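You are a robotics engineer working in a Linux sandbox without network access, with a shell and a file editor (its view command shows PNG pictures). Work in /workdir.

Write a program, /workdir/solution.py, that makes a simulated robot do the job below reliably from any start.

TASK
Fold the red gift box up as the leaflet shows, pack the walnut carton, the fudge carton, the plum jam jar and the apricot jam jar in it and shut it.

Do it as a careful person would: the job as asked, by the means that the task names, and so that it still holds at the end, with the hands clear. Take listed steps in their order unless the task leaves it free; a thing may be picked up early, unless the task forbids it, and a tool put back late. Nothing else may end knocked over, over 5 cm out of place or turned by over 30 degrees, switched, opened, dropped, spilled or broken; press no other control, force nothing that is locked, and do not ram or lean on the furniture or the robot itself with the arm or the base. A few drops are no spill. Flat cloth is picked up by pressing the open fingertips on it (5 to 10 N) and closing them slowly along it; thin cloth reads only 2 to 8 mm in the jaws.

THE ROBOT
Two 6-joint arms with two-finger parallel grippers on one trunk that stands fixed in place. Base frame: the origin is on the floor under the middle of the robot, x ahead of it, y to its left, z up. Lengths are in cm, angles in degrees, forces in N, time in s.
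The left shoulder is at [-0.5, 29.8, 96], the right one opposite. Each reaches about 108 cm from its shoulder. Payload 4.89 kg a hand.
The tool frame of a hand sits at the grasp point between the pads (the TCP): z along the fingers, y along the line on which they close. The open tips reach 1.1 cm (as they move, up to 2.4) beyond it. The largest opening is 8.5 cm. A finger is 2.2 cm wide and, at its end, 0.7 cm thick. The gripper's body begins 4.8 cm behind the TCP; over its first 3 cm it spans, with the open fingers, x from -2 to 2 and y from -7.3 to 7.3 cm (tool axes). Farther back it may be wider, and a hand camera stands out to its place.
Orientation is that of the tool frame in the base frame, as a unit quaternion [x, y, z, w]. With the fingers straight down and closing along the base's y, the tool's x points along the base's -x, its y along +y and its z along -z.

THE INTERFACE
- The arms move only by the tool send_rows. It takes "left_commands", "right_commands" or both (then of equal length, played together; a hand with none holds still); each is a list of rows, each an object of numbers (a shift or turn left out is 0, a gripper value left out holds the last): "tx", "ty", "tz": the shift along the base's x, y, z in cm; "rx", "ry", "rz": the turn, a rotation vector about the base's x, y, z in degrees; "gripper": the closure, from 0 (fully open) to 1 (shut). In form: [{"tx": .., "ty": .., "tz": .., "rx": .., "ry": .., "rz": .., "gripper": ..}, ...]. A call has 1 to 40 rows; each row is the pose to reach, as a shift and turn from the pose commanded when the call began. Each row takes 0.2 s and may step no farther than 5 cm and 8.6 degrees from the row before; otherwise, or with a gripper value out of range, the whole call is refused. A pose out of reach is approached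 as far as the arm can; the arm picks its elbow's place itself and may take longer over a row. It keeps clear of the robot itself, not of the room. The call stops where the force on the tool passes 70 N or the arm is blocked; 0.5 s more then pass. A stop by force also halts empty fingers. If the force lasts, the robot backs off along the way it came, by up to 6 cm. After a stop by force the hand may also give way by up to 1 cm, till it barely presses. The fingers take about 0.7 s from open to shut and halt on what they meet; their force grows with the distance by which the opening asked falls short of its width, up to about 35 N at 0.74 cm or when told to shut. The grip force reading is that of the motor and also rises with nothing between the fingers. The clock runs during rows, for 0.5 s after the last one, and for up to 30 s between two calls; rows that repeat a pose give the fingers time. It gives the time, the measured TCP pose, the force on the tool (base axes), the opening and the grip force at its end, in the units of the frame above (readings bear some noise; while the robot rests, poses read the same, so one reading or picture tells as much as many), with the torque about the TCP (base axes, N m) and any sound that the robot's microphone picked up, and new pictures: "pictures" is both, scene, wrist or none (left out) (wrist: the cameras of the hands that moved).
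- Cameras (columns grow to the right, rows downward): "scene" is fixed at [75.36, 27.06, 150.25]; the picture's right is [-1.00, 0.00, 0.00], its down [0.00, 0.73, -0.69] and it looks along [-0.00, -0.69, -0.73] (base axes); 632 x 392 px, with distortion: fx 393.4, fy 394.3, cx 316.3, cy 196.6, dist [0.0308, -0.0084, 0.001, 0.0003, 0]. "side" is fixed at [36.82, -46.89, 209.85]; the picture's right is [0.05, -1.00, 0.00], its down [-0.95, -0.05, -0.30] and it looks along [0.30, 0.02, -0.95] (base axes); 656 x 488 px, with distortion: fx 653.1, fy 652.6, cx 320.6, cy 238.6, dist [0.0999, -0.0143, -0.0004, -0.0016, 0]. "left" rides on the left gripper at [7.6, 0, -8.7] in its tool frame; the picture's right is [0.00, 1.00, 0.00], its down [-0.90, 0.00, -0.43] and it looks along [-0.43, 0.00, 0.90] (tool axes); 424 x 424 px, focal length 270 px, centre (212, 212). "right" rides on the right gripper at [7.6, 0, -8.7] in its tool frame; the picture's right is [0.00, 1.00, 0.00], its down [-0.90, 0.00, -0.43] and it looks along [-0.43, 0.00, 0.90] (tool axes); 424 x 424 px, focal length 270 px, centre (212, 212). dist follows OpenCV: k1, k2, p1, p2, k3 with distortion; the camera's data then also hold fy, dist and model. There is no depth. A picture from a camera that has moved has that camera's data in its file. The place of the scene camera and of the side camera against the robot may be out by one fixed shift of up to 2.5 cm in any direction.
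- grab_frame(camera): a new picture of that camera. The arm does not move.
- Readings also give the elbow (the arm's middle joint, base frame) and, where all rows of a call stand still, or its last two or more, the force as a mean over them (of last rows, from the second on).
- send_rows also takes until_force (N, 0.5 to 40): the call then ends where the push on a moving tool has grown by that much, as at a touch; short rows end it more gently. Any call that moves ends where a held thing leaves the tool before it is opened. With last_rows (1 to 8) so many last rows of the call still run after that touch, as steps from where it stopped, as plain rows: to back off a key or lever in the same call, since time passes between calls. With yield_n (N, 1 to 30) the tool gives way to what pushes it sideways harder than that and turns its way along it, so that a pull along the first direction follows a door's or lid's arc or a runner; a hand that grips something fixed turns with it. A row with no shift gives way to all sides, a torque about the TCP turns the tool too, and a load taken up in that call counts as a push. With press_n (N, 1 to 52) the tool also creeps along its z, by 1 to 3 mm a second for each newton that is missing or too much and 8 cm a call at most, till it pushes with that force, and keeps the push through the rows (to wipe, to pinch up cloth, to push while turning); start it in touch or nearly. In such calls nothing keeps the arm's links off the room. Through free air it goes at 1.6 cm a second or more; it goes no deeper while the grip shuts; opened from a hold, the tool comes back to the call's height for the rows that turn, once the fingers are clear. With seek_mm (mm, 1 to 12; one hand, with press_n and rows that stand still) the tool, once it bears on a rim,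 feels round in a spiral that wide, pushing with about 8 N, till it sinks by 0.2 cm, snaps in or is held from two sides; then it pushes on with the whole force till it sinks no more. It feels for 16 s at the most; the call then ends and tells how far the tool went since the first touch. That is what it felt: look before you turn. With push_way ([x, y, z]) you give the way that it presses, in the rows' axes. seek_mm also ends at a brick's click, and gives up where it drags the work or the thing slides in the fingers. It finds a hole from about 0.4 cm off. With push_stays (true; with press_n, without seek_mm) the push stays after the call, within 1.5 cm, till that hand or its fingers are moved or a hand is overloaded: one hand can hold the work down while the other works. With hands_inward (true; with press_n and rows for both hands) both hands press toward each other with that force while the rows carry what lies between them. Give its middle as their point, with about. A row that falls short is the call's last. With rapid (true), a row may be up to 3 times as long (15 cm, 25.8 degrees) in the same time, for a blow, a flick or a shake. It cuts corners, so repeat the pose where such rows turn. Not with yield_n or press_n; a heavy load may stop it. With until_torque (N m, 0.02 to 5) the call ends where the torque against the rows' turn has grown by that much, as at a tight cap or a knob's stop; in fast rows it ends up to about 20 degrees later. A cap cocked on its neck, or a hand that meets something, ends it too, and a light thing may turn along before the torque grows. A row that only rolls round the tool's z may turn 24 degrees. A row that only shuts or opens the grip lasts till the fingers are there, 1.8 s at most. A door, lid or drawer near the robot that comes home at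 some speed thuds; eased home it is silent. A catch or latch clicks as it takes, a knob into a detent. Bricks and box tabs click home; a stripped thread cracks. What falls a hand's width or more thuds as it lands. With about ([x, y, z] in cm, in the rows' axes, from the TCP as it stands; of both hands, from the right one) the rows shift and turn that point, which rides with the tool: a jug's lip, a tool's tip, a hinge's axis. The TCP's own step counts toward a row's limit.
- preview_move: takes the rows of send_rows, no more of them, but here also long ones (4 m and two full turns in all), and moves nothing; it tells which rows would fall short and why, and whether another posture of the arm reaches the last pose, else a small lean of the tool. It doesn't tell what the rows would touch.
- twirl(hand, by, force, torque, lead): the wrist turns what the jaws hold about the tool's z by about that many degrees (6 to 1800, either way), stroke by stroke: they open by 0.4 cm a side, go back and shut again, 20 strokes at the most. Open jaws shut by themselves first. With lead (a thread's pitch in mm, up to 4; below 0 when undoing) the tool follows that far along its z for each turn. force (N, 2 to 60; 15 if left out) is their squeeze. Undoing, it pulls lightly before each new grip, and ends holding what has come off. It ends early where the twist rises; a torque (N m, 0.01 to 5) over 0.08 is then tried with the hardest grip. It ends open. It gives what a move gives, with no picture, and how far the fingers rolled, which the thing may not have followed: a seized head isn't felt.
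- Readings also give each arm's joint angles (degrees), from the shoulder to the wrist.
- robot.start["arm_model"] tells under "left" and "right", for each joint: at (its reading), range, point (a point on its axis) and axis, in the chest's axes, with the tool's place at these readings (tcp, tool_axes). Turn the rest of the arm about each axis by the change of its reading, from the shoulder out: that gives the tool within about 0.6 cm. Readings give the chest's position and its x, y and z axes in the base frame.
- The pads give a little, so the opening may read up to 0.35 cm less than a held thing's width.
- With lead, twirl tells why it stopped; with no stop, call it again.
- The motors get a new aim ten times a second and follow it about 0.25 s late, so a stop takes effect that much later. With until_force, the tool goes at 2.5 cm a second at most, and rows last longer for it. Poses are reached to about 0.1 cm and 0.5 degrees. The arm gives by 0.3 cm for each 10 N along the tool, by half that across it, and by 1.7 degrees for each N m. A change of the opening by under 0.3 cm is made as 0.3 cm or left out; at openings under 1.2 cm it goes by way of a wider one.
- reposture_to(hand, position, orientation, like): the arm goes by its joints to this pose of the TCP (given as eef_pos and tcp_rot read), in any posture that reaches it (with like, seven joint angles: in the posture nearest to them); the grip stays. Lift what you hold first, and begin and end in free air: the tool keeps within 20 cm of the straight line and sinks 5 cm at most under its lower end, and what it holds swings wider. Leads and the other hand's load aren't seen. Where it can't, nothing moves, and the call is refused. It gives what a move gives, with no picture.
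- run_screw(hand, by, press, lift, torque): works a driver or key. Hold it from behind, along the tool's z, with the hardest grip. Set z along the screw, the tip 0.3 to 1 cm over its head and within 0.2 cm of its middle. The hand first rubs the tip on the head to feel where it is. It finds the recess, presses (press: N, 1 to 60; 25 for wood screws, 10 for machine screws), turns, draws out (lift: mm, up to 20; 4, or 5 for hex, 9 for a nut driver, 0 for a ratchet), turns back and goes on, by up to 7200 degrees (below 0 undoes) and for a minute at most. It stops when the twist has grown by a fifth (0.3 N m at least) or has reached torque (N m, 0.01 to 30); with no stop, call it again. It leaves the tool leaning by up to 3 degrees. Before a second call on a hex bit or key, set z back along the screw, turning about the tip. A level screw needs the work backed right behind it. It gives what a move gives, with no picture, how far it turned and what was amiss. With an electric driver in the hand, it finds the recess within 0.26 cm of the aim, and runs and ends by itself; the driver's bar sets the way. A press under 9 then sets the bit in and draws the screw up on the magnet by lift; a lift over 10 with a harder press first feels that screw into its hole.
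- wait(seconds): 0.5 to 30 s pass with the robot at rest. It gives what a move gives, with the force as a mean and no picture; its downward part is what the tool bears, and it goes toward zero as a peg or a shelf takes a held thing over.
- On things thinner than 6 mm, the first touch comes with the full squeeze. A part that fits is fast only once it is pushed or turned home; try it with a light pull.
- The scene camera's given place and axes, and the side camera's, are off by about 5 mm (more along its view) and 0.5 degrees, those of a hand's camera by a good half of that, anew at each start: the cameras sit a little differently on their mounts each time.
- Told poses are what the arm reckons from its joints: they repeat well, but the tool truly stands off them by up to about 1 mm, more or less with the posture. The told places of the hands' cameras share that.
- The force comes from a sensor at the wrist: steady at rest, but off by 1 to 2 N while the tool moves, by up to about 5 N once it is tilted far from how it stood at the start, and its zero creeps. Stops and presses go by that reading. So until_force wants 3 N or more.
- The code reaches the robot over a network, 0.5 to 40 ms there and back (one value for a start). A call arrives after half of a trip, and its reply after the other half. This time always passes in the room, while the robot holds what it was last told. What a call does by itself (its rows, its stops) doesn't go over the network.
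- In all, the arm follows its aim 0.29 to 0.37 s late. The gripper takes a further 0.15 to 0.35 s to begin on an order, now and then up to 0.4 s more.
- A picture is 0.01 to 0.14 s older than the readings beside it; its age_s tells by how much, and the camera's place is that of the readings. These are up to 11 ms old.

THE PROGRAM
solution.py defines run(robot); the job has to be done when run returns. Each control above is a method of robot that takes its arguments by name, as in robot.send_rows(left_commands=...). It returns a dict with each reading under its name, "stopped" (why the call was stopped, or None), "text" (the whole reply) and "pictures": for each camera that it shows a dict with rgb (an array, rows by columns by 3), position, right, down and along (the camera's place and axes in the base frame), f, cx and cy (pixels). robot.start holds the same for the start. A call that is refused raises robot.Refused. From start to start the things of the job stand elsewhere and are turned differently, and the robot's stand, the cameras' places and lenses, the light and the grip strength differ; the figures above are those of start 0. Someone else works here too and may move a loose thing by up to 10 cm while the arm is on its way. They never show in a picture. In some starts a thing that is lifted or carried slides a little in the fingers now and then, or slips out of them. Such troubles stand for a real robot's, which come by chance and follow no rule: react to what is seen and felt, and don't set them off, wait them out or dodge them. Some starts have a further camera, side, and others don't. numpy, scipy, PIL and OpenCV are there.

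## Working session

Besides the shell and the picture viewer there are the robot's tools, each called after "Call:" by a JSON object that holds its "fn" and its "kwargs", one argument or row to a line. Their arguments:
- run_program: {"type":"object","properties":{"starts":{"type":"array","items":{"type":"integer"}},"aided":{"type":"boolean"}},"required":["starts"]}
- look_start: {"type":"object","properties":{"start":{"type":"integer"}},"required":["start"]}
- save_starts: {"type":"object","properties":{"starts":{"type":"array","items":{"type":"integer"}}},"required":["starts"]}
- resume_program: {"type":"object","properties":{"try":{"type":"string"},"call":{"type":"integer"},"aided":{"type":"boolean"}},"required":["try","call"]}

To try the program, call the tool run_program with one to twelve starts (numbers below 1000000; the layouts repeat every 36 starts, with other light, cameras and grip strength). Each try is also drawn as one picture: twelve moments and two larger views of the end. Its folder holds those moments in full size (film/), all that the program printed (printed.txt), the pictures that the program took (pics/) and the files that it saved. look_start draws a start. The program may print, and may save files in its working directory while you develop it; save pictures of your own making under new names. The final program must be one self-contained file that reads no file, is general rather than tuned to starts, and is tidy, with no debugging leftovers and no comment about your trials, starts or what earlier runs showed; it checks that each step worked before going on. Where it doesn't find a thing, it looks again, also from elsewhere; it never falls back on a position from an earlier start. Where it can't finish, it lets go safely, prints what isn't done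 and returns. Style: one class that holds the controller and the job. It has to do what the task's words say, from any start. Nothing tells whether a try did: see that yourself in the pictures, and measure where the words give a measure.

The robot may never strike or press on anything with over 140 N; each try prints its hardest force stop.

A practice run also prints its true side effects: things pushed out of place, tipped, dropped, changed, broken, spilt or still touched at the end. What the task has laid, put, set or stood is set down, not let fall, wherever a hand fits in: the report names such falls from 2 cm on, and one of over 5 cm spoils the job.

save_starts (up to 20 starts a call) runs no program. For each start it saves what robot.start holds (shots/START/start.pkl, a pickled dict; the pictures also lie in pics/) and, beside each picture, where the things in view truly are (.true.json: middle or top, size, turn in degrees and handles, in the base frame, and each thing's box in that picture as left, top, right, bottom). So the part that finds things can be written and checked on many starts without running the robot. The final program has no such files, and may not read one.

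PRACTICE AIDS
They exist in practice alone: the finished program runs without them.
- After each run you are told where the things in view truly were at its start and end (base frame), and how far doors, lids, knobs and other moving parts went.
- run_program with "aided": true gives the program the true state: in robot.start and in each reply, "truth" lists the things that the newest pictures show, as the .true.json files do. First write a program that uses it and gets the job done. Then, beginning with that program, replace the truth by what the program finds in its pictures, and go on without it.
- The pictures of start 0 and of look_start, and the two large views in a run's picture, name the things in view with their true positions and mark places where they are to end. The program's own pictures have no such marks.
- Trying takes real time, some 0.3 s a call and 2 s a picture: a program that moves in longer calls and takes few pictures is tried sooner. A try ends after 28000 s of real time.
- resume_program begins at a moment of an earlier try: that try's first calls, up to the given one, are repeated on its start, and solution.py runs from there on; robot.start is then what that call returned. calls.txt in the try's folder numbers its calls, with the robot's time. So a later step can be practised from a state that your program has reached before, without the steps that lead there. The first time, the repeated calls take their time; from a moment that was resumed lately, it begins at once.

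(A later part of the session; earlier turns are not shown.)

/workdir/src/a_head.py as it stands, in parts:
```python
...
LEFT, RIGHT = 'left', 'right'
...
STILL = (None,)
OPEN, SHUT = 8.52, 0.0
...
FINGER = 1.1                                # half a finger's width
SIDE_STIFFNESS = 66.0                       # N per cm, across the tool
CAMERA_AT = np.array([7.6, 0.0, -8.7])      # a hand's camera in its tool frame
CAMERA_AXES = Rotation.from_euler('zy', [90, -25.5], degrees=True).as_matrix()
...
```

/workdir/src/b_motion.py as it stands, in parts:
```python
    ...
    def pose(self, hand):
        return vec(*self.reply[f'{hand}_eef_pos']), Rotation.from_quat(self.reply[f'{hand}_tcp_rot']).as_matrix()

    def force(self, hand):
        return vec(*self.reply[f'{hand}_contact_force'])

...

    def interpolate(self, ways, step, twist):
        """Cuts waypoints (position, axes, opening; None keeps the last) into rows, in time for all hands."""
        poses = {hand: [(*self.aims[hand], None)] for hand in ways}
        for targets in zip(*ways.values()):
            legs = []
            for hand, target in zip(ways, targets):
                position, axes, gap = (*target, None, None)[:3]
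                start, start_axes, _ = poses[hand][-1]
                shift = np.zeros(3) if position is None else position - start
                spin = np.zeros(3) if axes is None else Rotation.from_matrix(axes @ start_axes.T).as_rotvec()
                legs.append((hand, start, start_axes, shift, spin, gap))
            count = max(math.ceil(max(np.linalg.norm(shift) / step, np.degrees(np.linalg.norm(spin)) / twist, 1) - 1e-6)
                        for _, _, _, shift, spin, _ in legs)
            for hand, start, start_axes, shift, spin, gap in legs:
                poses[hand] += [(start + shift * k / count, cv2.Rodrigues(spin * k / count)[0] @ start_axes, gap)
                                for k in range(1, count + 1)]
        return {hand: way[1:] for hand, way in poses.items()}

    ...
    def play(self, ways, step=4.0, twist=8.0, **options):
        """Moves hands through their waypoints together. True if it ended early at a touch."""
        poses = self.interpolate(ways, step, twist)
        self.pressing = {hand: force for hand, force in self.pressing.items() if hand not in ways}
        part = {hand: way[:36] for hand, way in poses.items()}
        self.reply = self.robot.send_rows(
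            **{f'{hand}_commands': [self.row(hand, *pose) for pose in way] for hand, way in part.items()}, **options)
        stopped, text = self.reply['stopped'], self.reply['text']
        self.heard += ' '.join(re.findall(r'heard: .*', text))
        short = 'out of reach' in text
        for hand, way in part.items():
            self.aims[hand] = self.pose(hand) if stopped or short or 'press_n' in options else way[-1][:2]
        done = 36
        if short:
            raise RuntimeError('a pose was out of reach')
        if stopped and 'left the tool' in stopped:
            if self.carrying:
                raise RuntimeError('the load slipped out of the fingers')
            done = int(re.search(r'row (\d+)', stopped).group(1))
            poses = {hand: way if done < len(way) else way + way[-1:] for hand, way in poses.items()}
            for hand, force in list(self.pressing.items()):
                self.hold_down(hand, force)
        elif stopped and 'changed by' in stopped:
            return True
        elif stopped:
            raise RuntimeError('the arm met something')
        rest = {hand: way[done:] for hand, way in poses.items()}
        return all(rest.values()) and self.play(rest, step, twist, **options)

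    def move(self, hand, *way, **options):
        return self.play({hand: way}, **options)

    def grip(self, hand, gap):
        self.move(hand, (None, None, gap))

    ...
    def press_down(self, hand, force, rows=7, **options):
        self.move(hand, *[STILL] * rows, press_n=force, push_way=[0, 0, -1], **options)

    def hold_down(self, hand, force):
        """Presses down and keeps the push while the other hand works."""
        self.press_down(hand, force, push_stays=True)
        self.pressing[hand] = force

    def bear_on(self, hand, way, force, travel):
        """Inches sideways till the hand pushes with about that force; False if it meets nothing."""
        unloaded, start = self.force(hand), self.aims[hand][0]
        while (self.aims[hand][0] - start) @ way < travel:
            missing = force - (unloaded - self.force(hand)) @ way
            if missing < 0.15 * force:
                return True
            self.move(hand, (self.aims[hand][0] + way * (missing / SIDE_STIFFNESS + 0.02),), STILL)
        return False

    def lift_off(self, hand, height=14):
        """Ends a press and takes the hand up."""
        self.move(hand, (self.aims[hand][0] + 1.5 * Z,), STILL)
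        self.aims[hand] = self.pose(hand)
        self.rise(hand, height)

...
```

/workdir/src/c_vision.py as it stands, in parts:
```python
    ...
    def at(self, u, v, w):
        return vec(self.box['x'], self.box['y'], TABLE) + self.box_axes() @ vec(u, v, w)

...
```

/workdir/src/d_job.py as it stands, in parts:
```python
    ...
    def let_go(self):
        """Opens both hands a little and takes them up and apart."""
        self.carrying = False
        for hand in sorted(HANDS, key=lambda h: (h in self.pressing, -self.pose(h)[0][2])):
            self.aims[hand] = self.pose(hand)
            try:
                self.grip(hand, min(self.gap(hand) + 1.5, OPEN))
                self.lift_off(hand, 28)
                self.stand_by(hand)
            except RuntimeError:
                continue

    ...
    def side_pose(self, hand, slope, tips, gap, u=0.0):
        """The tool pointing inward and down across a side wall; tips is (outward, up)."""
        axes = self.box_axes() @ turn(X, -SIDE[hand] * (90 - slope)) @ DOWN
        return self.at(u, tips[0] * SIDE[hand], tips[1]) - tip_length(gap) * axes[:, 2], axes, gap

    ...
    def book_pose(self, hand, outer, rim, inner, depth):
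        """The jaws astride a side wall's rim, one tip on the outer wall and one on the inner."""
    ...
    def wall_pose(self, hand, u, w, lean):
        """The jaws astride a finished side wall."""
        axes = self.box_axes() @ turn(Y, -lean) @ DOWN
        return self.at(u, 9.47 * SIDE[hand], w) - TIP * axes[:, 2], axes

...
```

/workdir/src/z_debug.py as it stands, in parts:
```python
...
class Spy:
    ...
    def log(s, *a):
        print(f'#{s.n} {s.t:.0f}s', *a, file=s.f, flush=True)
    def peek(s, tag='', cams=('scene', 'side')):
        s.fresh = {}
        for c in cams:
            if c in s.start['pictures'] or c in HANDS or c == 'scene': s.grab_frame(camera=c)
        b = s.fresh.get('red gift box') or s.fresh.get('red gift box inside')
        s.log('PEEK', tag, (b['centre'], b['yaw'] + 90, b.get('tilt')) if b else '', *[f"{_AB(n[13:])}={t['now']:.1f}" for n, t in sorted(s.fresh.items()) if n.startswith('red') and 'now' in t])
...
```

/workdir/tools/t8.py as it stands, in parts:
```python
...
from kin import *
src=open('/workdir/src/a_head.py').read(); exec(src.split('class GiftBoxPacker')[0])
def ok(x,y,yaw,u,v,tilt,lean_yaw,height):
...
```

```bash
cd /workdir; awk '/> stand_walls_up/{c++} c==1' runs/058_start44/log.txt | head -75 | cut -c1-200; echo; cat runs/057_start44/log.txt | cut -c1-230
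```

```text
#281 499s > stand_walls_up
#282 503s   .  r[14] [ 56.36 -28.54  91.94] F[-0.3  0.7 -0.2] g4.24 
#283 504s   .  r[5] [ 56.4  -28.52  82.33] F[-0.5  0.9 -0.2] g4.24 
#284 506s   .  r[2] [ 58.77 -28.56  79.13] F[-0.2  0.9 -0.6] g4.24 
#285 507s   .  r[1] [ 58.76 -28.57  79.13] F[ 0.2  0.8 -0.2] g0.28 
#286 509s   .  r[8] [ 62.31 -28.64  80.44] F[-0.7  0.2  1.5] g0.28 
#287 512s   .  l[12] [ 75.99 -12.59  89.99] F[-0.5 -0.1  0.6] g7.04 
#288 514s   .  l[5] [ 75.99 -12.6   80.54] F[-0.5 -0.4  0.1] g7.04 
#289 518s   .  l[15] [ 68.78 -13.73  82.07] F[2.5 2.4 7.6] g7.08 
#290 520s   . {'press_n': 30, 'push_stays': True} l[7] [ 68.61 -13.85  81.73] F[-6.2  4.1 29.2] g7.32 
#291 522s   .  r[1] [ 62.29 -28.62  80.33] F[0.  0.2 0.7] g2.48 (lF[-5.  2. 28.]) 
#292 524s   .  r[4] [ 62.4  -28.69  94.  ] F[ 0.3 -0.1  0.2] g2.48 (lF[-5.  2. 30.]) 
#292 524s > roll_side right
#293 525s   .  r[1] [ 62.37 -28.61  95.97] F[-0.3 -0.1  0.4] g2.48 (lF[-4.  2. 29.]) 
#294 528s   .  r[12] [ 68.84 -38.92 103.17] F[ 0.  -0.3 -0.9] g8.48 (lF[-4.  2. 29.]) 
#295 528s SEE 0.82 [ 68.92 -23.19  -1.96] ([68.7, -23.3], -1.0) fw=92/92 bw=93/92 lid=-11/-12 lfe=84/88 lbe=84/91 low=56/50 liw=18/16 lw=5/-1 rfe=83 rbe=84 row=46 riw=16
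#296 530s   .  r[6] [ 68.92 -48.16  91.96] F[-1.  -0.2 -2.9] g0.0 (lF[-4.  2. 29.]) 
#297 532s   .  r[6] [ 68.94 -48.15  79.18] F[-1.1  0.4 -3.2] g0.0 (lF[-4.  1. 29.]) 
#298 540s   .  r[36] [ 69.62 -31.57  79.04] F[ -0.4 -10.9   9.5] g3.56 (lF[-1.  2. 30.]) 
#299 541s   .  r[2] [ 69.49 -32.53  78.47] F[ 0.7 -8.   3.3] g1.6 (lF[-1.  2. 30.]) 
#299 541s > lock_side right
#300 543s   .  r[5] [ 69.24 -32.65  78.76] F[-0.7 -0.2  0.6] g1.48 (lF[ 0.  1. 29.]) STOP stopped in row 5 (right hand): the held thing left the tool; the commanded pose is now the
#300 543s LEFT-TOOL
#301 545s   . {'press_n': 30, 'push_stays': True} l[7] [ 68.87 -13.91  81.59] F[-1.1  0.7 29.1] g7.36 
#302 546s   .  r[1] [ 69.23 -32.65  78.76] F[1.9 0.1 1.2] g1.48 (lF[-1.  1. 30.]) 
#303 547s   .  r[1] [ 69.14 -32.9   78.74] F[-2.7 -6.3  2.4] g0.96 (lF[-1.  2. 29.]) 
#304 549s   .  r[1] [ 69.2  -32.85  78.67] F[-0.6 -4.5 -0.7] g1.04 (lF[-1.  2. 30.]) 
#305 550s   . {'press_n': 20} r[7] [ 69.16 -32.86  77.89] F[ 1.4 -2.4  1.7] g1.0 (lF[-1.  2. 30.]) STOP stopped in row 5 (right hand): the held thing left the tool; the commanded pose is now the
#305 550s LEFT-TOOL
#306 552s   . {'press_n': 30, 'push_stays': True} l[7] [ 68.81 -13.89  81.78] F[-1.2  2.4  6. ] g7.0 STOP stopped in row 7 (right hand): the held thing left the tool; the commanded pose is now the
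#306 552s LEFT-TOOL
#307 554s   . {'press_n': 30, 'push_stays': True} l[1] [ 69.04 -14.02  81.82] F[-1.7  1.1 19.7] g7.2 
#308 555s   . {'press_n': 20} r[2] [ 69.08 -32.89  77.92] F[-2.1 -5.1 10. ] g0.92 (lF[-5.  2. 28.]) 
#309 557s   . {'press_n': 35} r[7] [ 69.08 -32.88  77.89] F[-3.7 -5.3 34.6] g0.92 (lF[-3.  2. 30.]) 
#310 559s   . {'press_n': 50} r[7] [ 69.06 -32.88  77.76] F[ 0.3 -4.6 43.3] g0.92 (lF[-2.  2. 29.]) 
#311 562s   .  r[1] [ 69.03 -32.87  77.85] F[1.7 0.2 3.3] g1.52 (lF[-2.  2. 30.]) 
#312 563s   .  r[1] [ 69.11 -32.81  77.8 ] F[ -8.6 -12.3  32.3] g1.52 (lF[-0.  1. 29.]) 
#313 564s   .  r[1] [ 69.1  -32.86  77.78] F[ -7.3 -11.4  33.3] g0.96 (lF[-1.  2. 29.]) 
#314 566s   .  r[1] [ 69.1  -32.82  77.77] F[ -6.7 -12.7  30.4] g1.04 (lF[-0.  2. 29.]) 
#315 568s   . {'press_n': 20} r[7] [ 69.11 -32.81  77.78] F[ -5.3 -12.3  19.7] g1.04 (lF[-1.  2. 30.]) 
#316 570s   . {'press_n': 35} r[7] [ 69.14 -32.79  77.77] F[ -6.3 -12.4  34.9] g1.04 (lF[ 0.  2. 29.]) 
#317 572s   . {'press_n': 50} r[7] [ 69.15 -32.78  77.75] F[ -6.7 -12.1  50.2] g1.04 (lF[ 1.  2. 28.]) 
#318 574s   .  r[1] [ 69.11 -32.83  77.79] F[0.6 2.  3.6] g1.56 (lF[-1.  2. 30.]) 
#319 574s   .  r[1] [ 69.23 -32.78  77.8 ] F[ -7.1 -13.2  30.2] g1.56 (lF[ 0.  2. 29.]) 
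#320 576s   .  r[1] [ 69.23 -32.8   77.78] F[-10.1 -16.2  32.9] g0.96 (lF[ 1.  3. 28.]) 
#321 577s   .  r[1] [ 69.25 -32.76  77.78] F[ -6.4 -12.5  31.4] g1.04 (lF[ 0.  3. 29.]) 
#322 580s   . {'press_n': 20} r[7] [ 69.26 -32.73  77.9 ] F[-1.3 -3.1  5. ] g1.04 (lF[-1.  4. 30.]) STOP stopped in row 7 (right hand): the held thing left the tool; the commanded pose is now the
#322 580s LEFT-TOOL
#323 582s   . {'press_n': 30, 'push_stays': True} l[7] [ 69.21 -14.02  81.5 ] F[-0.9  3.7 30. ] g7.44 
#324 582s   . {'press_n': 20} r[1] [ 69.26 -32.74  77.9 ] F[-0.5 -2.4  1. ] g1.0 (lF[-1.  4. 30.]) 
#325 584s   . {'press_n': 35} r[7] [ 69.23 -32.74  77.76] F[-1.3 -2.2 35.8] g1.0 (lF[ 1.  2. 28.]) 
#326 587s   . {'press_n': 50} r[7] [ 69.22 -32.72  77.71] F[-0.7 -2.4 48.7] g1.04 (lF[ 1.  3. 29.]) 
#327 588s   .  r[1] [ 69.17 -32.76  77.74] F[0.6 2.  4. ] g1.56 (lF[-1.  4. 31.]) 
#327 588s !! lock_side the tabs of the right wall did not click
#327 588s > let_go
#328 590s   .  r[1] [ 69.14 -32.76  77.72] F[ 1.6 -0.1  3.7] g3.08 (lF[-2.  4. 30.]) 
#329 591s   .  r[2] [ 69.22 -32.72  77.75] F[ 0.4 -3.9 17. ] g3.08 (lF[-0.  3. 30.]) 
#330 593s   .  r[7] [ 69.19 -32.6  101.37] F[-0.1  0.9 -0.5] g3.08 (lF[ 0.  2. 30.]) 
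#331 595s   .  r[8] [ 57.99 -54.91 103.39] F[0.1 0.3 0.3] g8.52 (lF[-0.  2. 30.]) 
#332 596s   .  r[3] [ 58.01 -54.9  103.38] F[0.3 0.2 0.4] g8.52 (lF[-0.  2. 30.]) 
#333 598s   .  r[2] [ 58.06 -54.99 104.01] F[0.4 0.  1. ] g8.52 (lF[ 0.  2. 30.]) 
#334 598s   .  l[1] [ 69.29 -14.02  81.14] F[ 2.6  2.6 25.6] g8.6 
#335 600s   .  l[2] [ 69.06 -13.95  81.62] F[2.  0.7 8.6] g8.56 
#336 601s   .  l[6] [ 68.96 -13.92 101.56] F[-0.8 -0.4 -0.2] g8.52 
#337 604s   .  l[13] [ 54.9   25.03 103.6 ] F[-0.1 -0.4 -0.3] g8.52 
#338 606s   .  l[3] [ 54.91  25.01 103.59] F[-0.2 -0.2 -0.2] g8.52 
#339 607s   .  l[2] [ 55.    25.06 104.01] F[ 0.  -0.3 -0.4] g8.52 
#340 610s   .  l[10] [ 68.91  -7.57 103.15] F[-1.5  1.   0.1] g8.52 r[10] [ 68.95 -38.89 103.21] F[ 0.1 -0.8 -0.7] g8.52 
#342 610s SEE 0.70 [ 69.01 -23.25  -0.29] ([68.9, -23.2], 0.0) fw=62 bw=52 lid=-5 t=5 lfe=70/66 lbe=65/63 low=50 lr=5/1 liw=14/16 rfe=63/68 rbe=46/72 row=97 rr=2/35 riw=17/61 rw=-3/-1
#342 610s > close_right_side
#342 610s > crease_blank
#342 610s > fold_back_ear right
#343 614s   .  l[12] [ 77.62 -19.15  92.96] F[-2.2  1.8  0.4] g4.32 
#344 616s   .  l[7] [ 77.63 -19.13  77.14] F[-1.9  1.7  1. ] g4.32 
#345 618s   . {'press_n': 42, 'push_stays': True} l[7] [ 77.7  -19.12  76.73] F[-9.1  7.2 41.6] g4.48 

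#300 533s   .  r[6] [ 69.   -48.38  91.99] F[-1.5 -0.4 -2.7] g0.0 (lF[-2. -0. 28.]) 
#301 535s   .  r[6] [ 68.96 -48.39  79.22] F[-1.3 -0.3 -2.8] g0.0 (lF[-3.  0. 30.]) 
#302 537s   .  r[8] [ 69.11 -41.92  81.75] F[-0.3 -0.3 -2.7] g0.0 (lF[-2. -0. 29.]) 
#303 539s   .  r[9] [ 69.21 -35.73  81.39] F[-0.7 -2.9 -3.4] g5.28 (lF[-3.  1. 29.]) 
#305 539s PEEK (90, 5, 17, 1.5) ([68.5, -23.5, 74.2], -2.0, 0) lbe=88.6 lfe=88.4 liw=13.8 low=50.8 lr=0.4 rbe=89.7 rfe=89.6 riw=21.2 row=90.1 rr=5.3
#306 541s   .  r[5] [ 69.26 -34.01  82.35] F[-1.1 -4.6 -0.2] g3.48 (lF[-3.  0. 30.]) 
#308 541s PEEK (91, 50, 20, 1.7) ([68.5, -23.5, 74.2], -2.0, 0) lbe=88.6 lfe=88.4 liw=13.8 low=50.8 lr=0.4 rbe=90.0 rfe=90.0 riw=37.6 row=90.4 rr=33.0
#309 543s   .  r[8] [ 69.32 -32.28  82.18] F[-0.5 -8.   5.1] g3.32 (lF[ 2. -1. 28.]) 
#311 543s PEEK (91, 88, 25, 2.5) ([68.5, -23.5, 74.1], -2.0, 0) lbe=88.5 lfe=88.0 liw=13.8 low=50.8 lr=0.4 rbe=90.0 rfe=90.0 riw=46.9 row=90.4 rr=65.1
#312 546s   .  r[5] [ 69.4  -31.67  79.44] F[ -1.5 -15.1  10.8] g3.68 (lF[ 3.  0. 30.]) 
#314 546s PEEK (91, 88, 52, 5.3) ([68.6, -23.5, 74.1], -2.0, 0) lbe=88.6 lfe=88.0 liw=13.8 low=50.8 lr=0.4 rbe=90.0 rfe=90.0 riw=80.8 row=90.4 rr=63.8
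#315 547s   .  r[2] [ 69.25 -32.18  78.47] F[ -1.7 -12.1   2.2] g2.64 (lF[ 3.  1. 29.]) STOP stopped in row 2 (right hand): the held thing left the tool; the commanded pose is now the
#315 547s LEFT-TOOL
#316 549s   . {'press_n': 30, 'push_stays': True} l[7] [ 68.81 -14.07  81.06] F[ 0.8  2.7 31.1] g7.6 (rF[ -1. -13.   3.]) 
#317 550s   .  r[1] [ 69.27 -32.18  78.47] F[ -2.6 -13.6   7. ] g2.6 (lF[ 1.  3. 31.]) 
#319 550s PEEK (91, 74, 90, 5.3) ([68.6, -23.4, 74.1], -2.0, 0) lbe=88.9 lfe=88.3 liw=13.8 low=50.8 lr=0.4 rbe=90.0 rfe=90.0 riw=96.9 row=90.4 rr=63.8
#320 551s   .  r[1] [ 69.29 -32.64  78.5 ] F[  0.2 -13.7   4.1] g1.64 (lF[ 1.  3. 31.]) 
#322 551s PEEK (91, 78, 96, 5.0) ([68.5, -23.4, 74.1], -2.0, 0) lbe=89.0 lfe=88.4 liw=13.8 low=50.8 lr=0.4 rbe=90.0 rfe=90.0 riw=107.7 row=90.4 rr=63.7
#323 553s   .  r[5] [ 69.08 -32.66  78.43] F[ 1.6 -1.5  0.6] g1.4 (lF[-0.  4. 29.]) STOP stopped in row 4 (right hand): the held thing left the tool; the commanded pose is now the
#323 553s LEFT-TOOL
#324 556s   . {'press_n': 30, 'push_stays': True} l[7] [ 68.7  -14.05  80.63] F[ 1.   1.8 27.9] g7.68 
#325 557s   .  r[2] [ 69.   -32.77  78.75] F[-1.1  2.8 -0.2] g1.32 (lF[ 1.  1. 30.]) 
#327 557s PEEK leaned ([68.9, -23.4, 74.1], 0.0, 0) lbe=89.0 lfe=88.0 liw=13.8 low=50.8 lr=0.4 rbe=89.8 rfe=89.8 riw=113.2 row=90.3 rr=61.8
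#328 558s   .  r[1] [ 69.01 -32.94  78.7 ] F[-0.2 -1.8 -0.2] g0.92 (lF[ 1.  1. 30.]) 
#330 558s PEEK shut ([68.9, -23.4, 74.1], 0.0, 0) lbe=89.0 lfe=88.0 liw=13.8 low=50.8 lr=0.4 rbe=89.9 rfe=89.9 riw=117.9 row=90.3 rr=61.9
#331 560s   .  r[1] [ 69.04 -32.93  78.7 ] F[-0.7  1.2 -1.2] g0.96 (lF[ 1.  2. 30.]) 
#331 560s 2.3
#333 560s PEEK closed ([68.9, -23.4, 74.2], 0.0, 0) lbe=89.0 lfe=88.0 liw=13.8 low=50.8 lr=0.4 rbe=90.0 rfe=90.0 riw=119.0 row=90.4 rr=60.4
#334 562s   . {'press_n': 8} r[7] [ 69.05 -32.92  77.96] F[0.8 0.1 3. ] g0.96 (lF[-8.  3. 29.]) 
#334 562s 2.1
#336 562s PEEK press 8 ([69.0, -23.3, 74.1], 0.0, 0) lbe=87.3 lfe=88.0 liw=13.8 low=50.8 lr=0.4 rbe=90.0 rfe=90.0 riw=118.5 row=90.4 rr=61.1
#337 564s   . {'press_n': 20} r[7] [ 69.04 -32.9   77.67] F[-1.2  0.6 20. ] g0.96 (lF[-3. -0. 26.])  TEXT heard: click, click
#337 564s 2.8
#339 564s PEEK press 20 ([69.0, -23.3, 74.1], 0.0, 0) lbe=87.2 lfe=87.9 liw=13.8 low=50.8 lr=0.4 rbe=89.5 rfe=89.6 riw=99.9 row=89.7 rr=80.4
```

```bash
cd /workdir; python3 - <<'EOF'
p='src/a_head.py'; s=open(p).read()
s=s.replace("SIDE_STIFFNESS = 66.0                       # N per cm, across the tool\n","STIFFNESS = np.array([66.0, 66.0, 33.0])    # of the arm along the tool's axes, N per cm\n")
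open(p,'w').write(s)
p='src/b_motion.py'; s=open(p).read()
s=s.replace("missing / SIDE_STIFFNESS","missing / STIFFNESS[0]")
s=s.replace("""            self.aims[hand] = self.pose(hand) if stopped or short or 'press_n' in options else way[-1][:2]
""","""            if stopped or short:
                self.aims[hand] = self.pose(hand)
            else:
                self.aims[hand] = self.pushed_for(hand) if 'press_n' in options else way[-1][:2]
""")
s=s.replace("""    def interpolate(self""","""    def pushed_for(self, hand):
        \"\"\"The pose that a loaded arm is aiming at.\"\"\"
        position, axes = self.pose(hand)
        return position - axes @ (self.force(hand) @ axes / STIFFNESS), axes

    def interpolate(self""")
s=s.replace("""        self.move(hand, (self.aims[hand][0] + 1.5 * Z,), STILL)
        self.aims[hand] = self.pose(hand)
""","""        self.move(hand, (self.pose(hand)[0] + 0.6 * Z,), STILL)
        self.aims[hand] = self.pose(hand)
""")
open(p,'w').write(s)
p='src/d_job.py'; s=open(p).read()
s=s.replace("""            self.aims[hand] = self.pose(hand)
            try:
                self.grip(hand, min""","""            try:
                self.grip(hand, min""")
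open(p,'w').write(s)
EOF
cat > dev/x1.py <<'EOF'
g.pressing={LEFT:30}; self=g; hand=RIGHT
self.box.update(x=68.92,y=-23.19,yaw=-1.96)
C=('right','scene')
way = [self.side_pose(hand, 35, tips, SHUT, u=0.8) for tips in ((23, 3.8), (19.5, 3.8), (16.5, 6.3))]
self.move(hand,*way[1:],step=1.0,twist=5.0)
for ph in ([(55,3,17,1.8),(75,3,17,1.6),(90,5,17,1.5),(91,25,20,1.5),(91,50,20,1.7),(91,72,22,2.0),(91,80,33,2.0)],[(91,82,43,2.0)],[(91,83,52,2.1)],[(91,83,54,3.5),(91,83,58,5.0)],[(91,80,75,5.3)],[(91,78,88,5.3)],[(91,78,96,5.0)]):
    self.move(hand,*[self.book_pose(hand,*c) for c in ph],step=1.0,twist=5.0)
    r.peek(str(ph[-1]),cams=C)
self.move(hand, self.wall_pose(hand,2,2.7,35)); r.peek('leaned',cams=C)
self.grip(hand,SHUT); r.peek('shut',cams=C)
self.grip(hand,0.85); r.log(self.reply['right_grasp_force'])
r.peek('closed',cams=C)
for f in (20,35,50):
    self.press_down(hand,f); r.log(self.reply['right_grasp_force'])
    r.peek('press %d'%f,cams=C)
    if 'click' in self.heard: break
EOF
python3 tools/build.py resume 058_start44 297 "$(cat dev/x1.py)"
```

```text
unused: set()
```

Call:
{"fn": "resume_program", "kwargs": {
  "try": "058_start44",
  "call": 297,
  "aided": true
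}}

```text
start 44: the program ran to its end; ended at 564 s after 43 calls; force stops 0; side effects: gift left front ear is still touched; gift left back ear is still touched; gift right side is still touched; gift right roll is still touched; gift right inner is still touched; gift lid is still touched; picture: runs/059_start44/film.png
truly, at the start (base frame, cm): red gift box middle [73.9, -27.1, 74.1], turned -86.0 degrees; walnut carton middle [95.7, -5.0, 75.1], turned -100.0 degrees; red gift box inside top [74.3, -27.1, 74.3], turned -86.0 degrees; fudge carton middle [90.4, -54.8, 75.1], turned -83.0 degrees; plum jam jar middle [87.0, 1.2, 76.0], turned -74.0 degrees; apricot jam jar middle [84.7, -65.2, 76.0], turned -66.0 degrees; red gift box right front ear middle [65.4, -39.9, 74.1], turned to -0.0 degrees (shut 90.0, open 0.0); red gift box front wall middle [64.5, -27.7, 74.1], turned to 0.0 degrees (shut 90.0, open 0.0); red gift box right wall top middle [75.0, -43.8, 74.1], turned to 0.0 degrees (shut 90.0, open 0.0); red gift box right outer wall middle [74.8, -40.2, 74.1], turned to 0.0 degrees (shut 90.0, open 0.0); red gift box right inner wall middle [75.2, -47.4, 74.1], turned to 0.0 degrees (shut 90.0, open 0.0); jar lid middle [72.5, 12.0, 75.3], turned 0.0 degrees; red gift box left inner wall middle [72.6, -6.8, 74.1], turned to 0.0 degrees (shut 90.0, open 0.0); red gift box left front ear middle [63.8, -15.5, 74.1], turned to -0.0 degrees (shut 90.0, open 0.0); red gift box left wall top middle [72.8, -10.3, 74.1], turned to 0.0 degrees (shut 90.0, open 0.0); red gift box right back ear middle [84.0, -38.7, 74.1], turned to 0.0 degrees (shut 90.0, open 0.0)
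truly, at the end (base frame, cm): red gift box middle [69.1, -23.4, 74.1], turned -89.0 degrees; walnut carton middle [64.9, -68.9, 75.1], turned -90.0 degrees; red gift box inside top [69.5, -23.4, 74.3], turned -89.0 degrees; fudge carton middle [90.4, -54.8, 75.1], turned -83.0 degrees; plum jam jar middle [65.2, -78.0, 76.0], turned -101.0 degrees; apricot jam jar middle [84.7, -65.2, 76.0], turned -66.0 degrees; red gift box right inner wall middle [69.3, -32.6, 77.8], turned to 114.9 degrees (shut 90.0, open 0.0); red gift box right outer wall middle [69.3, -33.2, 77.5], turned to 90.3 degrees (shut 90.0, open 0.0); red gift box right wall top middle [69.3, -32.9, 80.9], turned to 64.6 degrees (shut 90.0, open 0.0); red gift box right back ear middle [72.6, -32.9, 77.3], turned to 89.9 degrees (shut 90.0, open 0.0); red gift box right front ear middle [65.9, -33.0, 77.3], turned to 89.9 degrees (shut 90.0, open 0.0); red gift box left back ear middle [72.3, -14.1, 77.3], turned to 93.9 degrees (shut 90.0, open 0.0); red gift box left outer wall middle [68.9, -11.5, 76.7], turned to 50.2 degrees (shut 90.0, open 0.0); red gift box left wall top middle [68.9, -9.1, 79.5], turned to 1.2 degrees (shut 90.0, open 0.0); red gift box left front ear middle [65.6, -13.9, 77.3], turned to 87.9 degrees (shut 90.0, open 0.0); red gift box left inner wall middle [68.9, -7.7, 82.7], turned to 15.8 degrees (shut 90.0, open 0.0)
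truly, parts that move: red gift box right front ear turns from 90 (shut) to 0 (open) degrees: -0 at the start, -0 to 112.2 on the way, 89.9 at the end; red gift box front wall turns from 90 (shut) to 0 (open) degrees: 0 at the start, 0 to 104.5 on the way, 92.2 at the end; red gift box right wall top turns from 90 (shut) to 0 (open) degrees: 0 at the start, -0.1 to 64.6 on the way, 64.6 at the end; red gift box right outer wall turns from 90 (shut) to 0 (open) degrees: 0 at the start, -0.1 to 103.3 on the way, 90.3 at the end; red gift box right inner wall turns from 90 (shut) to 0 (open) degrees: 0 at the start, 0 to 132.9 on the way, 114.9 at the end; red gift box left inner wall turns from 90 (shut) to 0 (open) degrees: 0 at the start, 0 to 38.9 on the way, 15.8 at the end; red gift box left front ear turns from 90 (shut) to 0 (open) degrees: -0 at the start, -0 to 112.7 on the way, 87.9 at the end; red gift box left wall top turns from 90 (shut) to 0 (open) degrees: 0 at the start, -0.2 to 8.3 on the way, 1.2 at the end
```

```bash
cd /workdir; cat runs/059*/log.txt | cut -c1-200 | sed 's/lbe=.*lr=[0-9.]*//'
```

```text
#298 534s   .  r[8] [ 69.1  -41.74  81.74] F[-1.6 -0.5 -3. ] g0.0 (lF[-4.  1. 29.]) 
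#299 540s   .  r[21] [ 69.39 -32.55  82.18] F[ 1.8 -1.9  1.2] g3.04 (lF[-1.  2. 30.]) STOP stopped in row 21 (right hand): the held thing left the tool; the commanded pose is now th
#299 540s LEFT-TOOL
#300 541s   . {'press_n': 30, 'push_stays': True} l[7] [ 68.74 -13.92  81.84] F[-0.7  2.4  7.5] g7.0 STOP stopped in row 5 (right hand): the held thing left the tool; the commanded pose is now the
#300 541s LEFT-TOOL
#301 543s   . {'press_n': 30, 'push_stays': True} l[2] [ 68.89 -13.99  81.55] F[-3.5  3.7 22.2] g7.28 
#302 543s   .  r[1] [ 69.43 -32.51  82.11] F[-1.3 -7.1  1.6] g3.0 (lF[-5.  5. 28.]) 
#304 543s PEEK (91, 80, 33, 2.0) ([68.7, -23.3, 74.1], -1.0, 0)  rbe=90.0 rfe=90.0 riw=91.3 row=90.4 rr=23.6
#305 545s   .  r[2] [ 69.45 -32.35  82.01] F[ 0.9 -8.4  2.8] g2.72 (lF[-1.  5. 29.]) 
#307 545s PEEK (91, 82, 43, 2.0) ([68.7, -23.3, 74.1], -1.0, 0)  rbe=90.0 rfe=90.0 riw=98.4 row=90.4 rr=26.1
#308 546s   .  r[2] [ 69.44 -32.11  81.86] F[-2.5 -8.3  2.4] g2.6 (lF[-1.  5. 28.]) 
#310 546s PEEK (91, 83, 52, 2.1) ([68.7, -23.3, 74.1], -1.0, 0)  rbe=90.0 rfe=90.0 riw=105.3 row=90.4 rr=27.4
#311 548s   .  r[4] [ 69.57 -31.22  79.47] F[-0.1 -8.   6.9] g4.2 (lF[ 0.  6. 30.]) 
#313 548s PEEK (91, 83, 58, 5.0) ([68.7, -23.3, 74.1], -1.0, 0)  rbe=90.0 rfe=90.0 riw=111.9 row=90.4 rr=26.5
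#314 550s   .  r[1] [ 69.55 -31.7   78.69] F[-0.8 -8.3  7.2] g3.28 (lF[ 0.  6. 30.]) 
#316 550s PEEK (91, 80, 75, 5.3) ([68.7, -23.3, 74.1], -1.0, 0)  rbe=90.0 rfe=90.0 riw=124.7 row=90.4 rr=26.6
#317 551s   .  r[1] [ 69.55 -32.14  78.52] F[-0.9 -7.5  7.8] g2.4 (lF[ 1.  6. 30.]) 
#319 551s PEEK (91, 78, 88, 5.3) ([68.7, -23.3, 74.1], -1.0, 0)  rbe=90.0 rfe=90.0 riw=132.9 row=90.4 rr=27.9
#320 552s   .  r[1] [ 69.52 -32.45  78.51] F[ 2.  -5.6  3.5] g1.76 (lF[ 1.  5. 30.]) 
#322 552s PEEK (91, 78, 96, 5.0) ([68.7, -23.3, 74.1], -1.0, 0)  rbe=90.2 rfe=90.2 riw=129.9 row=90.5 rr=38.5
#323 554s   .  r[5] [ 69.09 -32.69  78.66] F[-4.7 -1.4  1.6] g1.64 (lF[ 3.  3. 29.]) 
#325 554s PEEK leaned ([69.1, -23.4, 74.1], 1.0, 0)  rbe=90.1 rfe=90.1 riw=127.1 row=90.4 rr=43.4
#326 556s   .  r[1] [ 69.13 -32.96  78.65] F[ -5.6 -10.7   1.1] g1.04 (lF[ 3.  4. 29.]) 
#328 556s PEEK shut ([69.1, -23.4, 74.1], 1.0, 0)  rbe=90.0 rfe=90.0 riw=124.3 row=90.5 rr=54.1
#329 557s   .  r[1] [ 69.22 -32.83  78.66] F[-0.9 -5.8  1.2] g1.24 (lF[ 3.  4. 29.]) 
#329 557s 14.2
#331 557s PEEK closed ([69.1, -23.4, 74.1], 1.0, 0)  rbe=90.2 rfe=90.2 riw=125.7 row=90.5 rr=49.4
#332 559s   . {'press_n': 20} r[7] [ 69.29 -32.89  78.01] F[ 0.6 -9.3 15.1] g1.12 (lF[ 2.  3. 29.]) 
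#332 559s 10.1
#334 559s PEEK press 20 ([69.1, -23.4, 74.1], 1.0, 0)  rbe=90.1 rfe=90.1 riw=122.0 row=90.4 rr=55.8
#335 562s   . {'press_n': 35} r[7] [ 69.26 -32.91  77.86] F[-3.3 -8.2 35.4] g1.08 (lF[ 4.  2. 29.]) 
#335 562s 9.0
#337 562s PEEK press 35 ([69.1, -23.4, 74.1], 1.0, 0)  rbe=90.0 rfe=90.0 riw=120.0 row=90.4 rr=58.7
#338 564s   . {'press_n': 50} r[7] [ 69.22 -32.93  77.76] F[-2.4 -7.9 48.6] g1.04 (lF[ 4.  2. 30.]) 
#338 564s 9.5
#340 564s PEEK press 50 ([69.1, -23.4, 74.1], 1.0, 0)  rbe=89.9 rfe=89.9 riw=114.9 row=90.3 rr=64.6
```

```bash
cd /workdir; cat > dev/x1.py <<'EOF'
g.pressing={LEFT:30}; self=g; hand=RIGHT
self.box.update(x=68.92,y=-23.19,yaw=-1.96)
C=('right','scene','left')
r.peek('start',cams=C)
self.aims[LEFT]=self.pushed_for(LEFT)
self.hold_down(LEFT,20)
r.peek('20',cams=C)
self.move(LEFT,(None,None,8.0),*[STILL]*5,press_n=20,push_way=[0,0,-1],push_stays=True); self.pressing[LEFT]=20
r.peek('opened',cams=C)
way = [self.side_pose(hand, 35, tips, SHUT, u=0.8) for tips in ((23, 3.8), (19.5, 3.8), (16.5, 6.3))]
self.move(hand,*way[1:],step=1.0,twist=5.0)
for ph in ([(55,3,17,1.8),(75,3,17,1.6),(90,5,17,1.5),(91,25,20,1.5),(91,50,20,1.7)],[(91,72,22,2.0),(91,88,25,2.5)],[(91,88,32,4.0),(91,88,42,5.0),(91,88,52,5.3)],[(91,68,82,5.5),(91,74,90,5.3)],[(91,78,96,5.0)]):
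    self.move(hand,*[self.book_pose(hand,*c) for c in ph],step=1.0,twist=5.0)
    r.peek(str(ph[-1]),cams=C)
self.move(hand, self.wall_pose(hand,2,2.7,35)); r.peek('leaned',cams=C)
self.grip(hand,SHUT); r.peek('shut',cams=C)
self.grip(hand,0.85); r.log(self.reply['right_grasp_force'])
r.peek('closed',cams=C)
for f in (20,35,50):
    self.press_down(hand,f); r.log(self.reply['right_grasp_force'])
    r.peek('press %d'%f,cams=C)
    if 'click' in self.heard: break
EOF
python3 tools/build.py resume 058_start44 297 "$(cat dev/x1.py)"
```

```text
unused: set()
```

Call:
{"fn": "resume_program", "kwargs": {
  "try": "058_start44",
  "call": 297,
  "aided": true
}}

```text
start 44: the program ran to its end; ended at 572 s after 55 calls; force stops 0; side effects: gift left front ear is still touched; gift left back ear is still touched; gift right side is still touched; gift right inner is still touched; gift left dust is still touched; picture: runs/060_start44/film.png
truly, at the start (base frame, cm): red gift box middle [73.9, -27.1, 74.1], turned -86.0 degrees; walnut carton middle [95.7, -5.0, 75.1], turned -100.0 degrees; red gift box inside top [74.3, -27.1, 74.3], turned -86.0 degrees; fudge carton middle [90.4, -54.8, 75.1], turned -83.0 degrees; plum jam jar middle [87.0, 1.2, 76.0], turned -74.0 degrees; apricot jam jar middle [84.7, -65.2, 76.0], turned -66.0 degrees; red gift box right front ear middle [65.4, -39.9, 74.1], turned to -0.0 degrees (shut 90.0, open 0.0); red gift box front wall middle [64.5, -27.7, 74.1], turned to 0.0 degrees (shut 90.0, open 0.0); red gift box right wall top middle [75.0, -43.8, 74.1], turned to 0.0 degrees (shut 90.0, open 0.0); red gift box right outer wall middle [74.8, -40.2, 74.1], turned to 0.0 degrees (shut 90.0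, open 0.0); red gift box right inner wall middle [75.2, -47.4, 74.1], turned to 0.0 degrees (shut 90.0, open 0.0); jar lid middle [72.5, 12.0, 75.3], turned 0.0 degrees; red gift box left inner wall middle [72.6, -6.8, 74.1], turned to 0.0 degrees (shut 90.0, open 0.0); red gift box left front ear middle [63.8, -15.5, 74.1], turned to -0.0 degrees (shut 90.0, open 0.0); red gift box left wall top middle [72.8, -10.3, 74.1], turned to 0.0 degrees (shut 90.0, open 0.0); red gift box right back ear middle [84.0, -38.7, 74.1], turned to 0.0 degrees (shut 90.0, open 0.0)
truly, at the end (base frame, cm): red gift box middle [69.4, -23.1, 74.3], turned -90.0 degrees; walnut carton middle [64.9, -68.9, 75.1], turned -90.0 degrees; red gift box inside top [69.8, -23.1, 74.5], turned -90.0 degrees; fudge carton middle [90.4, -54.8, 75.1], turned -83.0 degrees; plum jam jar middle [65.2, -78.0, 76.0], turned -101.0 degrees; apricot jam jar middle [84.7, -65.2, 76.0], turned -66.0 degrees; red gift box right inner wall middle [69.4, -32.2, 77.8], turned to 90.4 degrees (shut 90.0, open 0.0); red gift box right outer wall middle [69.4, -32.9, 77.8], turned to 89.6 degrees (shut 90.0, open 0.0); red gift box right wall top middle [69.4, -32.5, 81.1], turned to 90.0 degrees (shut 90.0, open 0.0); red gift box right front ear middle [66.1, -32.6, 77.6], turned to 89.6 degrees (shut 90.0, open 0.0); red gift box right back ear middle [72.8, -32.6, 77.6], turned to 89.6 degrees (shut 90.0, open 0.0); red gift box left front ear middle [66.1, -13.5, 77.3], turned to 87.9 degrees (shut 90.0, open 0.0); red gift box left outer wall middle [69.4, -11.1, 76.6], turned to 49.7 degrees (shut 90.0, open 0.0); red gift box left back ear middle [72.8, -13.5, 77.3], turned to 88.1 degrees (shut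 90.0, open 0.0); red gift box left wall top middle [69.4, -8.7, 79.4], turned to 1.2 degrees (shut 90.0, open 0.0); red gift box left inner wall middle [69.5, -7.1, 82.6], turned to 15.7 degrees (shut 90.0, open 0.0)
truly, parts that move: red gift box right front ear turns from 90 (shut) to 0 (open) degrees: -0 at the start, -0 to 90 on the way, 89.6 at the end; red gift box front wall turns from 90 (shut) to 0 (open) degrees: 0 at the start, 0 to 92.2 on the way, 87.3 at the end; red gift box right wall top turns from 90 (shut) to 0 (open) degrees: 0 at the start, 0 to 99.5 on the way, 90 at the end; red gift box right outer wall turns from 90 (shut) to 0 (open) degrees: 0 at the start, 0 to 90.4 on the way, 89.6 at the end; red gift box right inner wall turns from 90 (shut) to 0 (open) degrees: 0 at the start, 0 to 109.1 on the way, 90.4 at the end; red gift box left inner wall turns from 90 (shut) to 0 (open) degrees: 0 at the start, 0 to 15.8 on the way, 15.7 at the end; red gift box left front ear turns from 90 (shut) to 0 (open) degrees: -0 at the start, -0 to 88.4 on the way, 87.9 at the end; red gift box left wall top turns from 90 (shut) to 0 (open) degrees: 0 at the start, 0 to 1.3 on the way, 1.2 at the end
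```

```bash
cd /workdir; cat runs/060*/log.txt | cut -c1-230 | sed 's/lbe=.*lr=[0-9.]*//'
```

```text
#300 0s PEEK start ([68.7, -23.3, 74.1], -1.0, 0) bw=92.2 fw=92.2  riw=13.8 rr=1.2
#301 534s   . {'press_n': 20, 'push_stays': True} l[7] [ 68.79 -13.91  81.66] F[-2.2 -0.5 19. ] g7.2 
#304 534s PEEK 20 ([68.7, -23.3, 74.1], -1.0, 0) bw=92.0 fw=92.0  riw=13.8 rr=1.2
#305 540s   . {'press_n': 20, 'push_stays': True} l[6] [ 68.75 -13.88  81.48] F[-1.  -0.3 16.6] g8.28 
#308 540s PEEK opened ([68.7, -23.3, 74.1], -1.0, 0) bw=87.6 fw=87.3  riw=13.8 rr=1.2
#309 543s   .  r[8] [ 69.09 -41.75  81.69] F[-0.8 -0.4 -2.9] g0.0 (lF[-1. -1. 18.]) 
#310 546s   .  r[14] [ 69.42 -33.81  82.3 ] F[-1.9 -4.5 -1.4] g3.52 (lF[-1.  1. 20.]) 
#313 546s PEEK (91, 50, 20, 1.7) ([68.7, -23.3, 74.2], -1.0, 0)  rbe=90.0 rfe=90.0 riw=32.8 row=90.4 rr=36.9
#314 549s   .  r[8] [ 69.45 -32.18  82.11] F[ 0.9 -1.1  0. ] g3.32 (lF[-2.  1. 19.]) STOP stopped in row 8 (right hand): the held thing left the tool; the commanded pose is now the
#314 549s LEFT-TOOL
#315 551s   . {'press_n': 20, 'push_stays': True} l[7] [ 68.74 -13.84  81.38] F[-1.1  1.1 20.2] g8.32 
#316 552s   .  r[1] [ 69.47 -32.03  82.06] F[ 0.3 -8.6  2.7] g3.32 (lF[-0.  1. 20.]) 
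#319 552s PEEK (91, 88, 25, 2.5) ([68.7, -23.3, 74.1], -1.0, 0)  rbe=90.0 rfe=90.0 riw=31.9 row=90.4 rr=79.0
#320 554s   .  r[5] [ 69.48 -31.16  79.24] F[ 0.5 -3.6  1.1] g4.16 (lF[-1.  1. 20.]) STOP stopped in row 5 (right hand): the held thing left the tool; the commanded pose is now the
#320 554s LEFT-TOOL
#321 556s   . {'press_n': 20, 'push_stays': True} l[7] [ 68.74 -13.82  81.35] F[-0.5  2.  19.3] g8.32 
#322 557s   .  r[1] [ 69.52 -31.14  79.22] F[-1.6 -8.3  7.1] g4.2 (lF[-0.  2. 19.]) 
#325 557s PEEK (91, 88, 52, 5.3) ([68.8, -23.2, 74.1], -1.0, 0)  rbe=90.0 rfe=90.0 riw=38.7 row=90.4 rr=99.3
#326 559s   .  r[2] [ 69.48 -31.94  78.46] F[ 2.3 -4.3  6. ] g2.64 (lF[-1.  2. 20.]) 
#329 559s PEEK (91, 74, 90, 5.3) ([68.8, -23.2, 74.1], -1.0, 0)  rbe=89.9 rfe=89.9 riw=60.2 row=90.3 rr=99.2
#330 560s   .  r[1] [ 69.46 -32.25  78.55] F[ 1.4 -1.5  5.3] g2.2 (lF[-1.  2. 19.]) 
#333 560s PEEK (91, 78, 96, 5.0) ([68.7, -23.2, 74.1], -1.0, 0)  rbe=89.5 rfe=89.5 riw=76.6 row=89.0 rr=88.5
#334 562s   .  r[5] [ 69.12 -32.64  78.76] F[-2.9 -0.5  2.2] g1.6 (lF[-1.  1. 20.]) 
#337 562s PEEK leaned ([69.2, -23.3, 74.1], 1.0, 0)  rbe=89.6 rfe=89.6 riw=100.2 row=90.0 rr=72.2
#338 564s   .  r[1] [ 69.14 -32.69  78.77] F[-5.  -3.2  3.4] g1.0 (lF[-1.  2. 20.]) 
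#341 564s PEEK shut ([69.3, -23.1, 74.1], 0.0, 0)  rbe=89.8 rfe=89.8 riw=109.1 row=90.2 rr=71.0
#342 565s   .  r[1] [ 69.24 -32.69  78.62] F[-0.7 -1.6  0. ] g1.0 (lF[-1.  2. 20.])  TEXT heard: click, click
#342 565s 12.6
#345 565s PEEK closed ([69.3, -23.1, 74.2], 0.0, 0)  rbe=89.8 rfe=89.8 riw=99.5 row=90.3 rr=80.9
#346 568s   . {'press_n': 20} r[7] [ 69.14 -32.67  77.64] F[-2.2 -2.   1.1] g1.04 (lF[-2.  3. 19.]) STOP stopped in row 7 (right hand): the held thing left the tool; the commanded pose is now the
#346 568s LEFT-TOOL
#347 570s   . {'press_n': 20, 'push_stays': True} l[7] [ 68.67 -13.88  81.5 ] F[-0.7  0.7  4.8] g8.08 STOP stopped in row 7 (right hand): the held thing left the tool; the commanded pose is now the
#347 570s LEFT-TOOL
#348 571s   . {'press_n': 20, 'push_stays': True} l[1] [ 68.92 -13.95  81.21] F[-2.6  0.4 19.3] g8.36 
#349 572s   . {'press_n': 20} r[1] [ 69.27 -32.66  78.04] F[-1.2  1.3 -3.1] g1.0 (lF[-4.  4. 21.]) 
#349 572s 5.0
#352 572s PEEK press 20 ([69.4, -23.1, 74.3], 0.0, 1)  rbe=89.6 rfe=89.6 riw=90.4 row=89.6 rr=90.0
```

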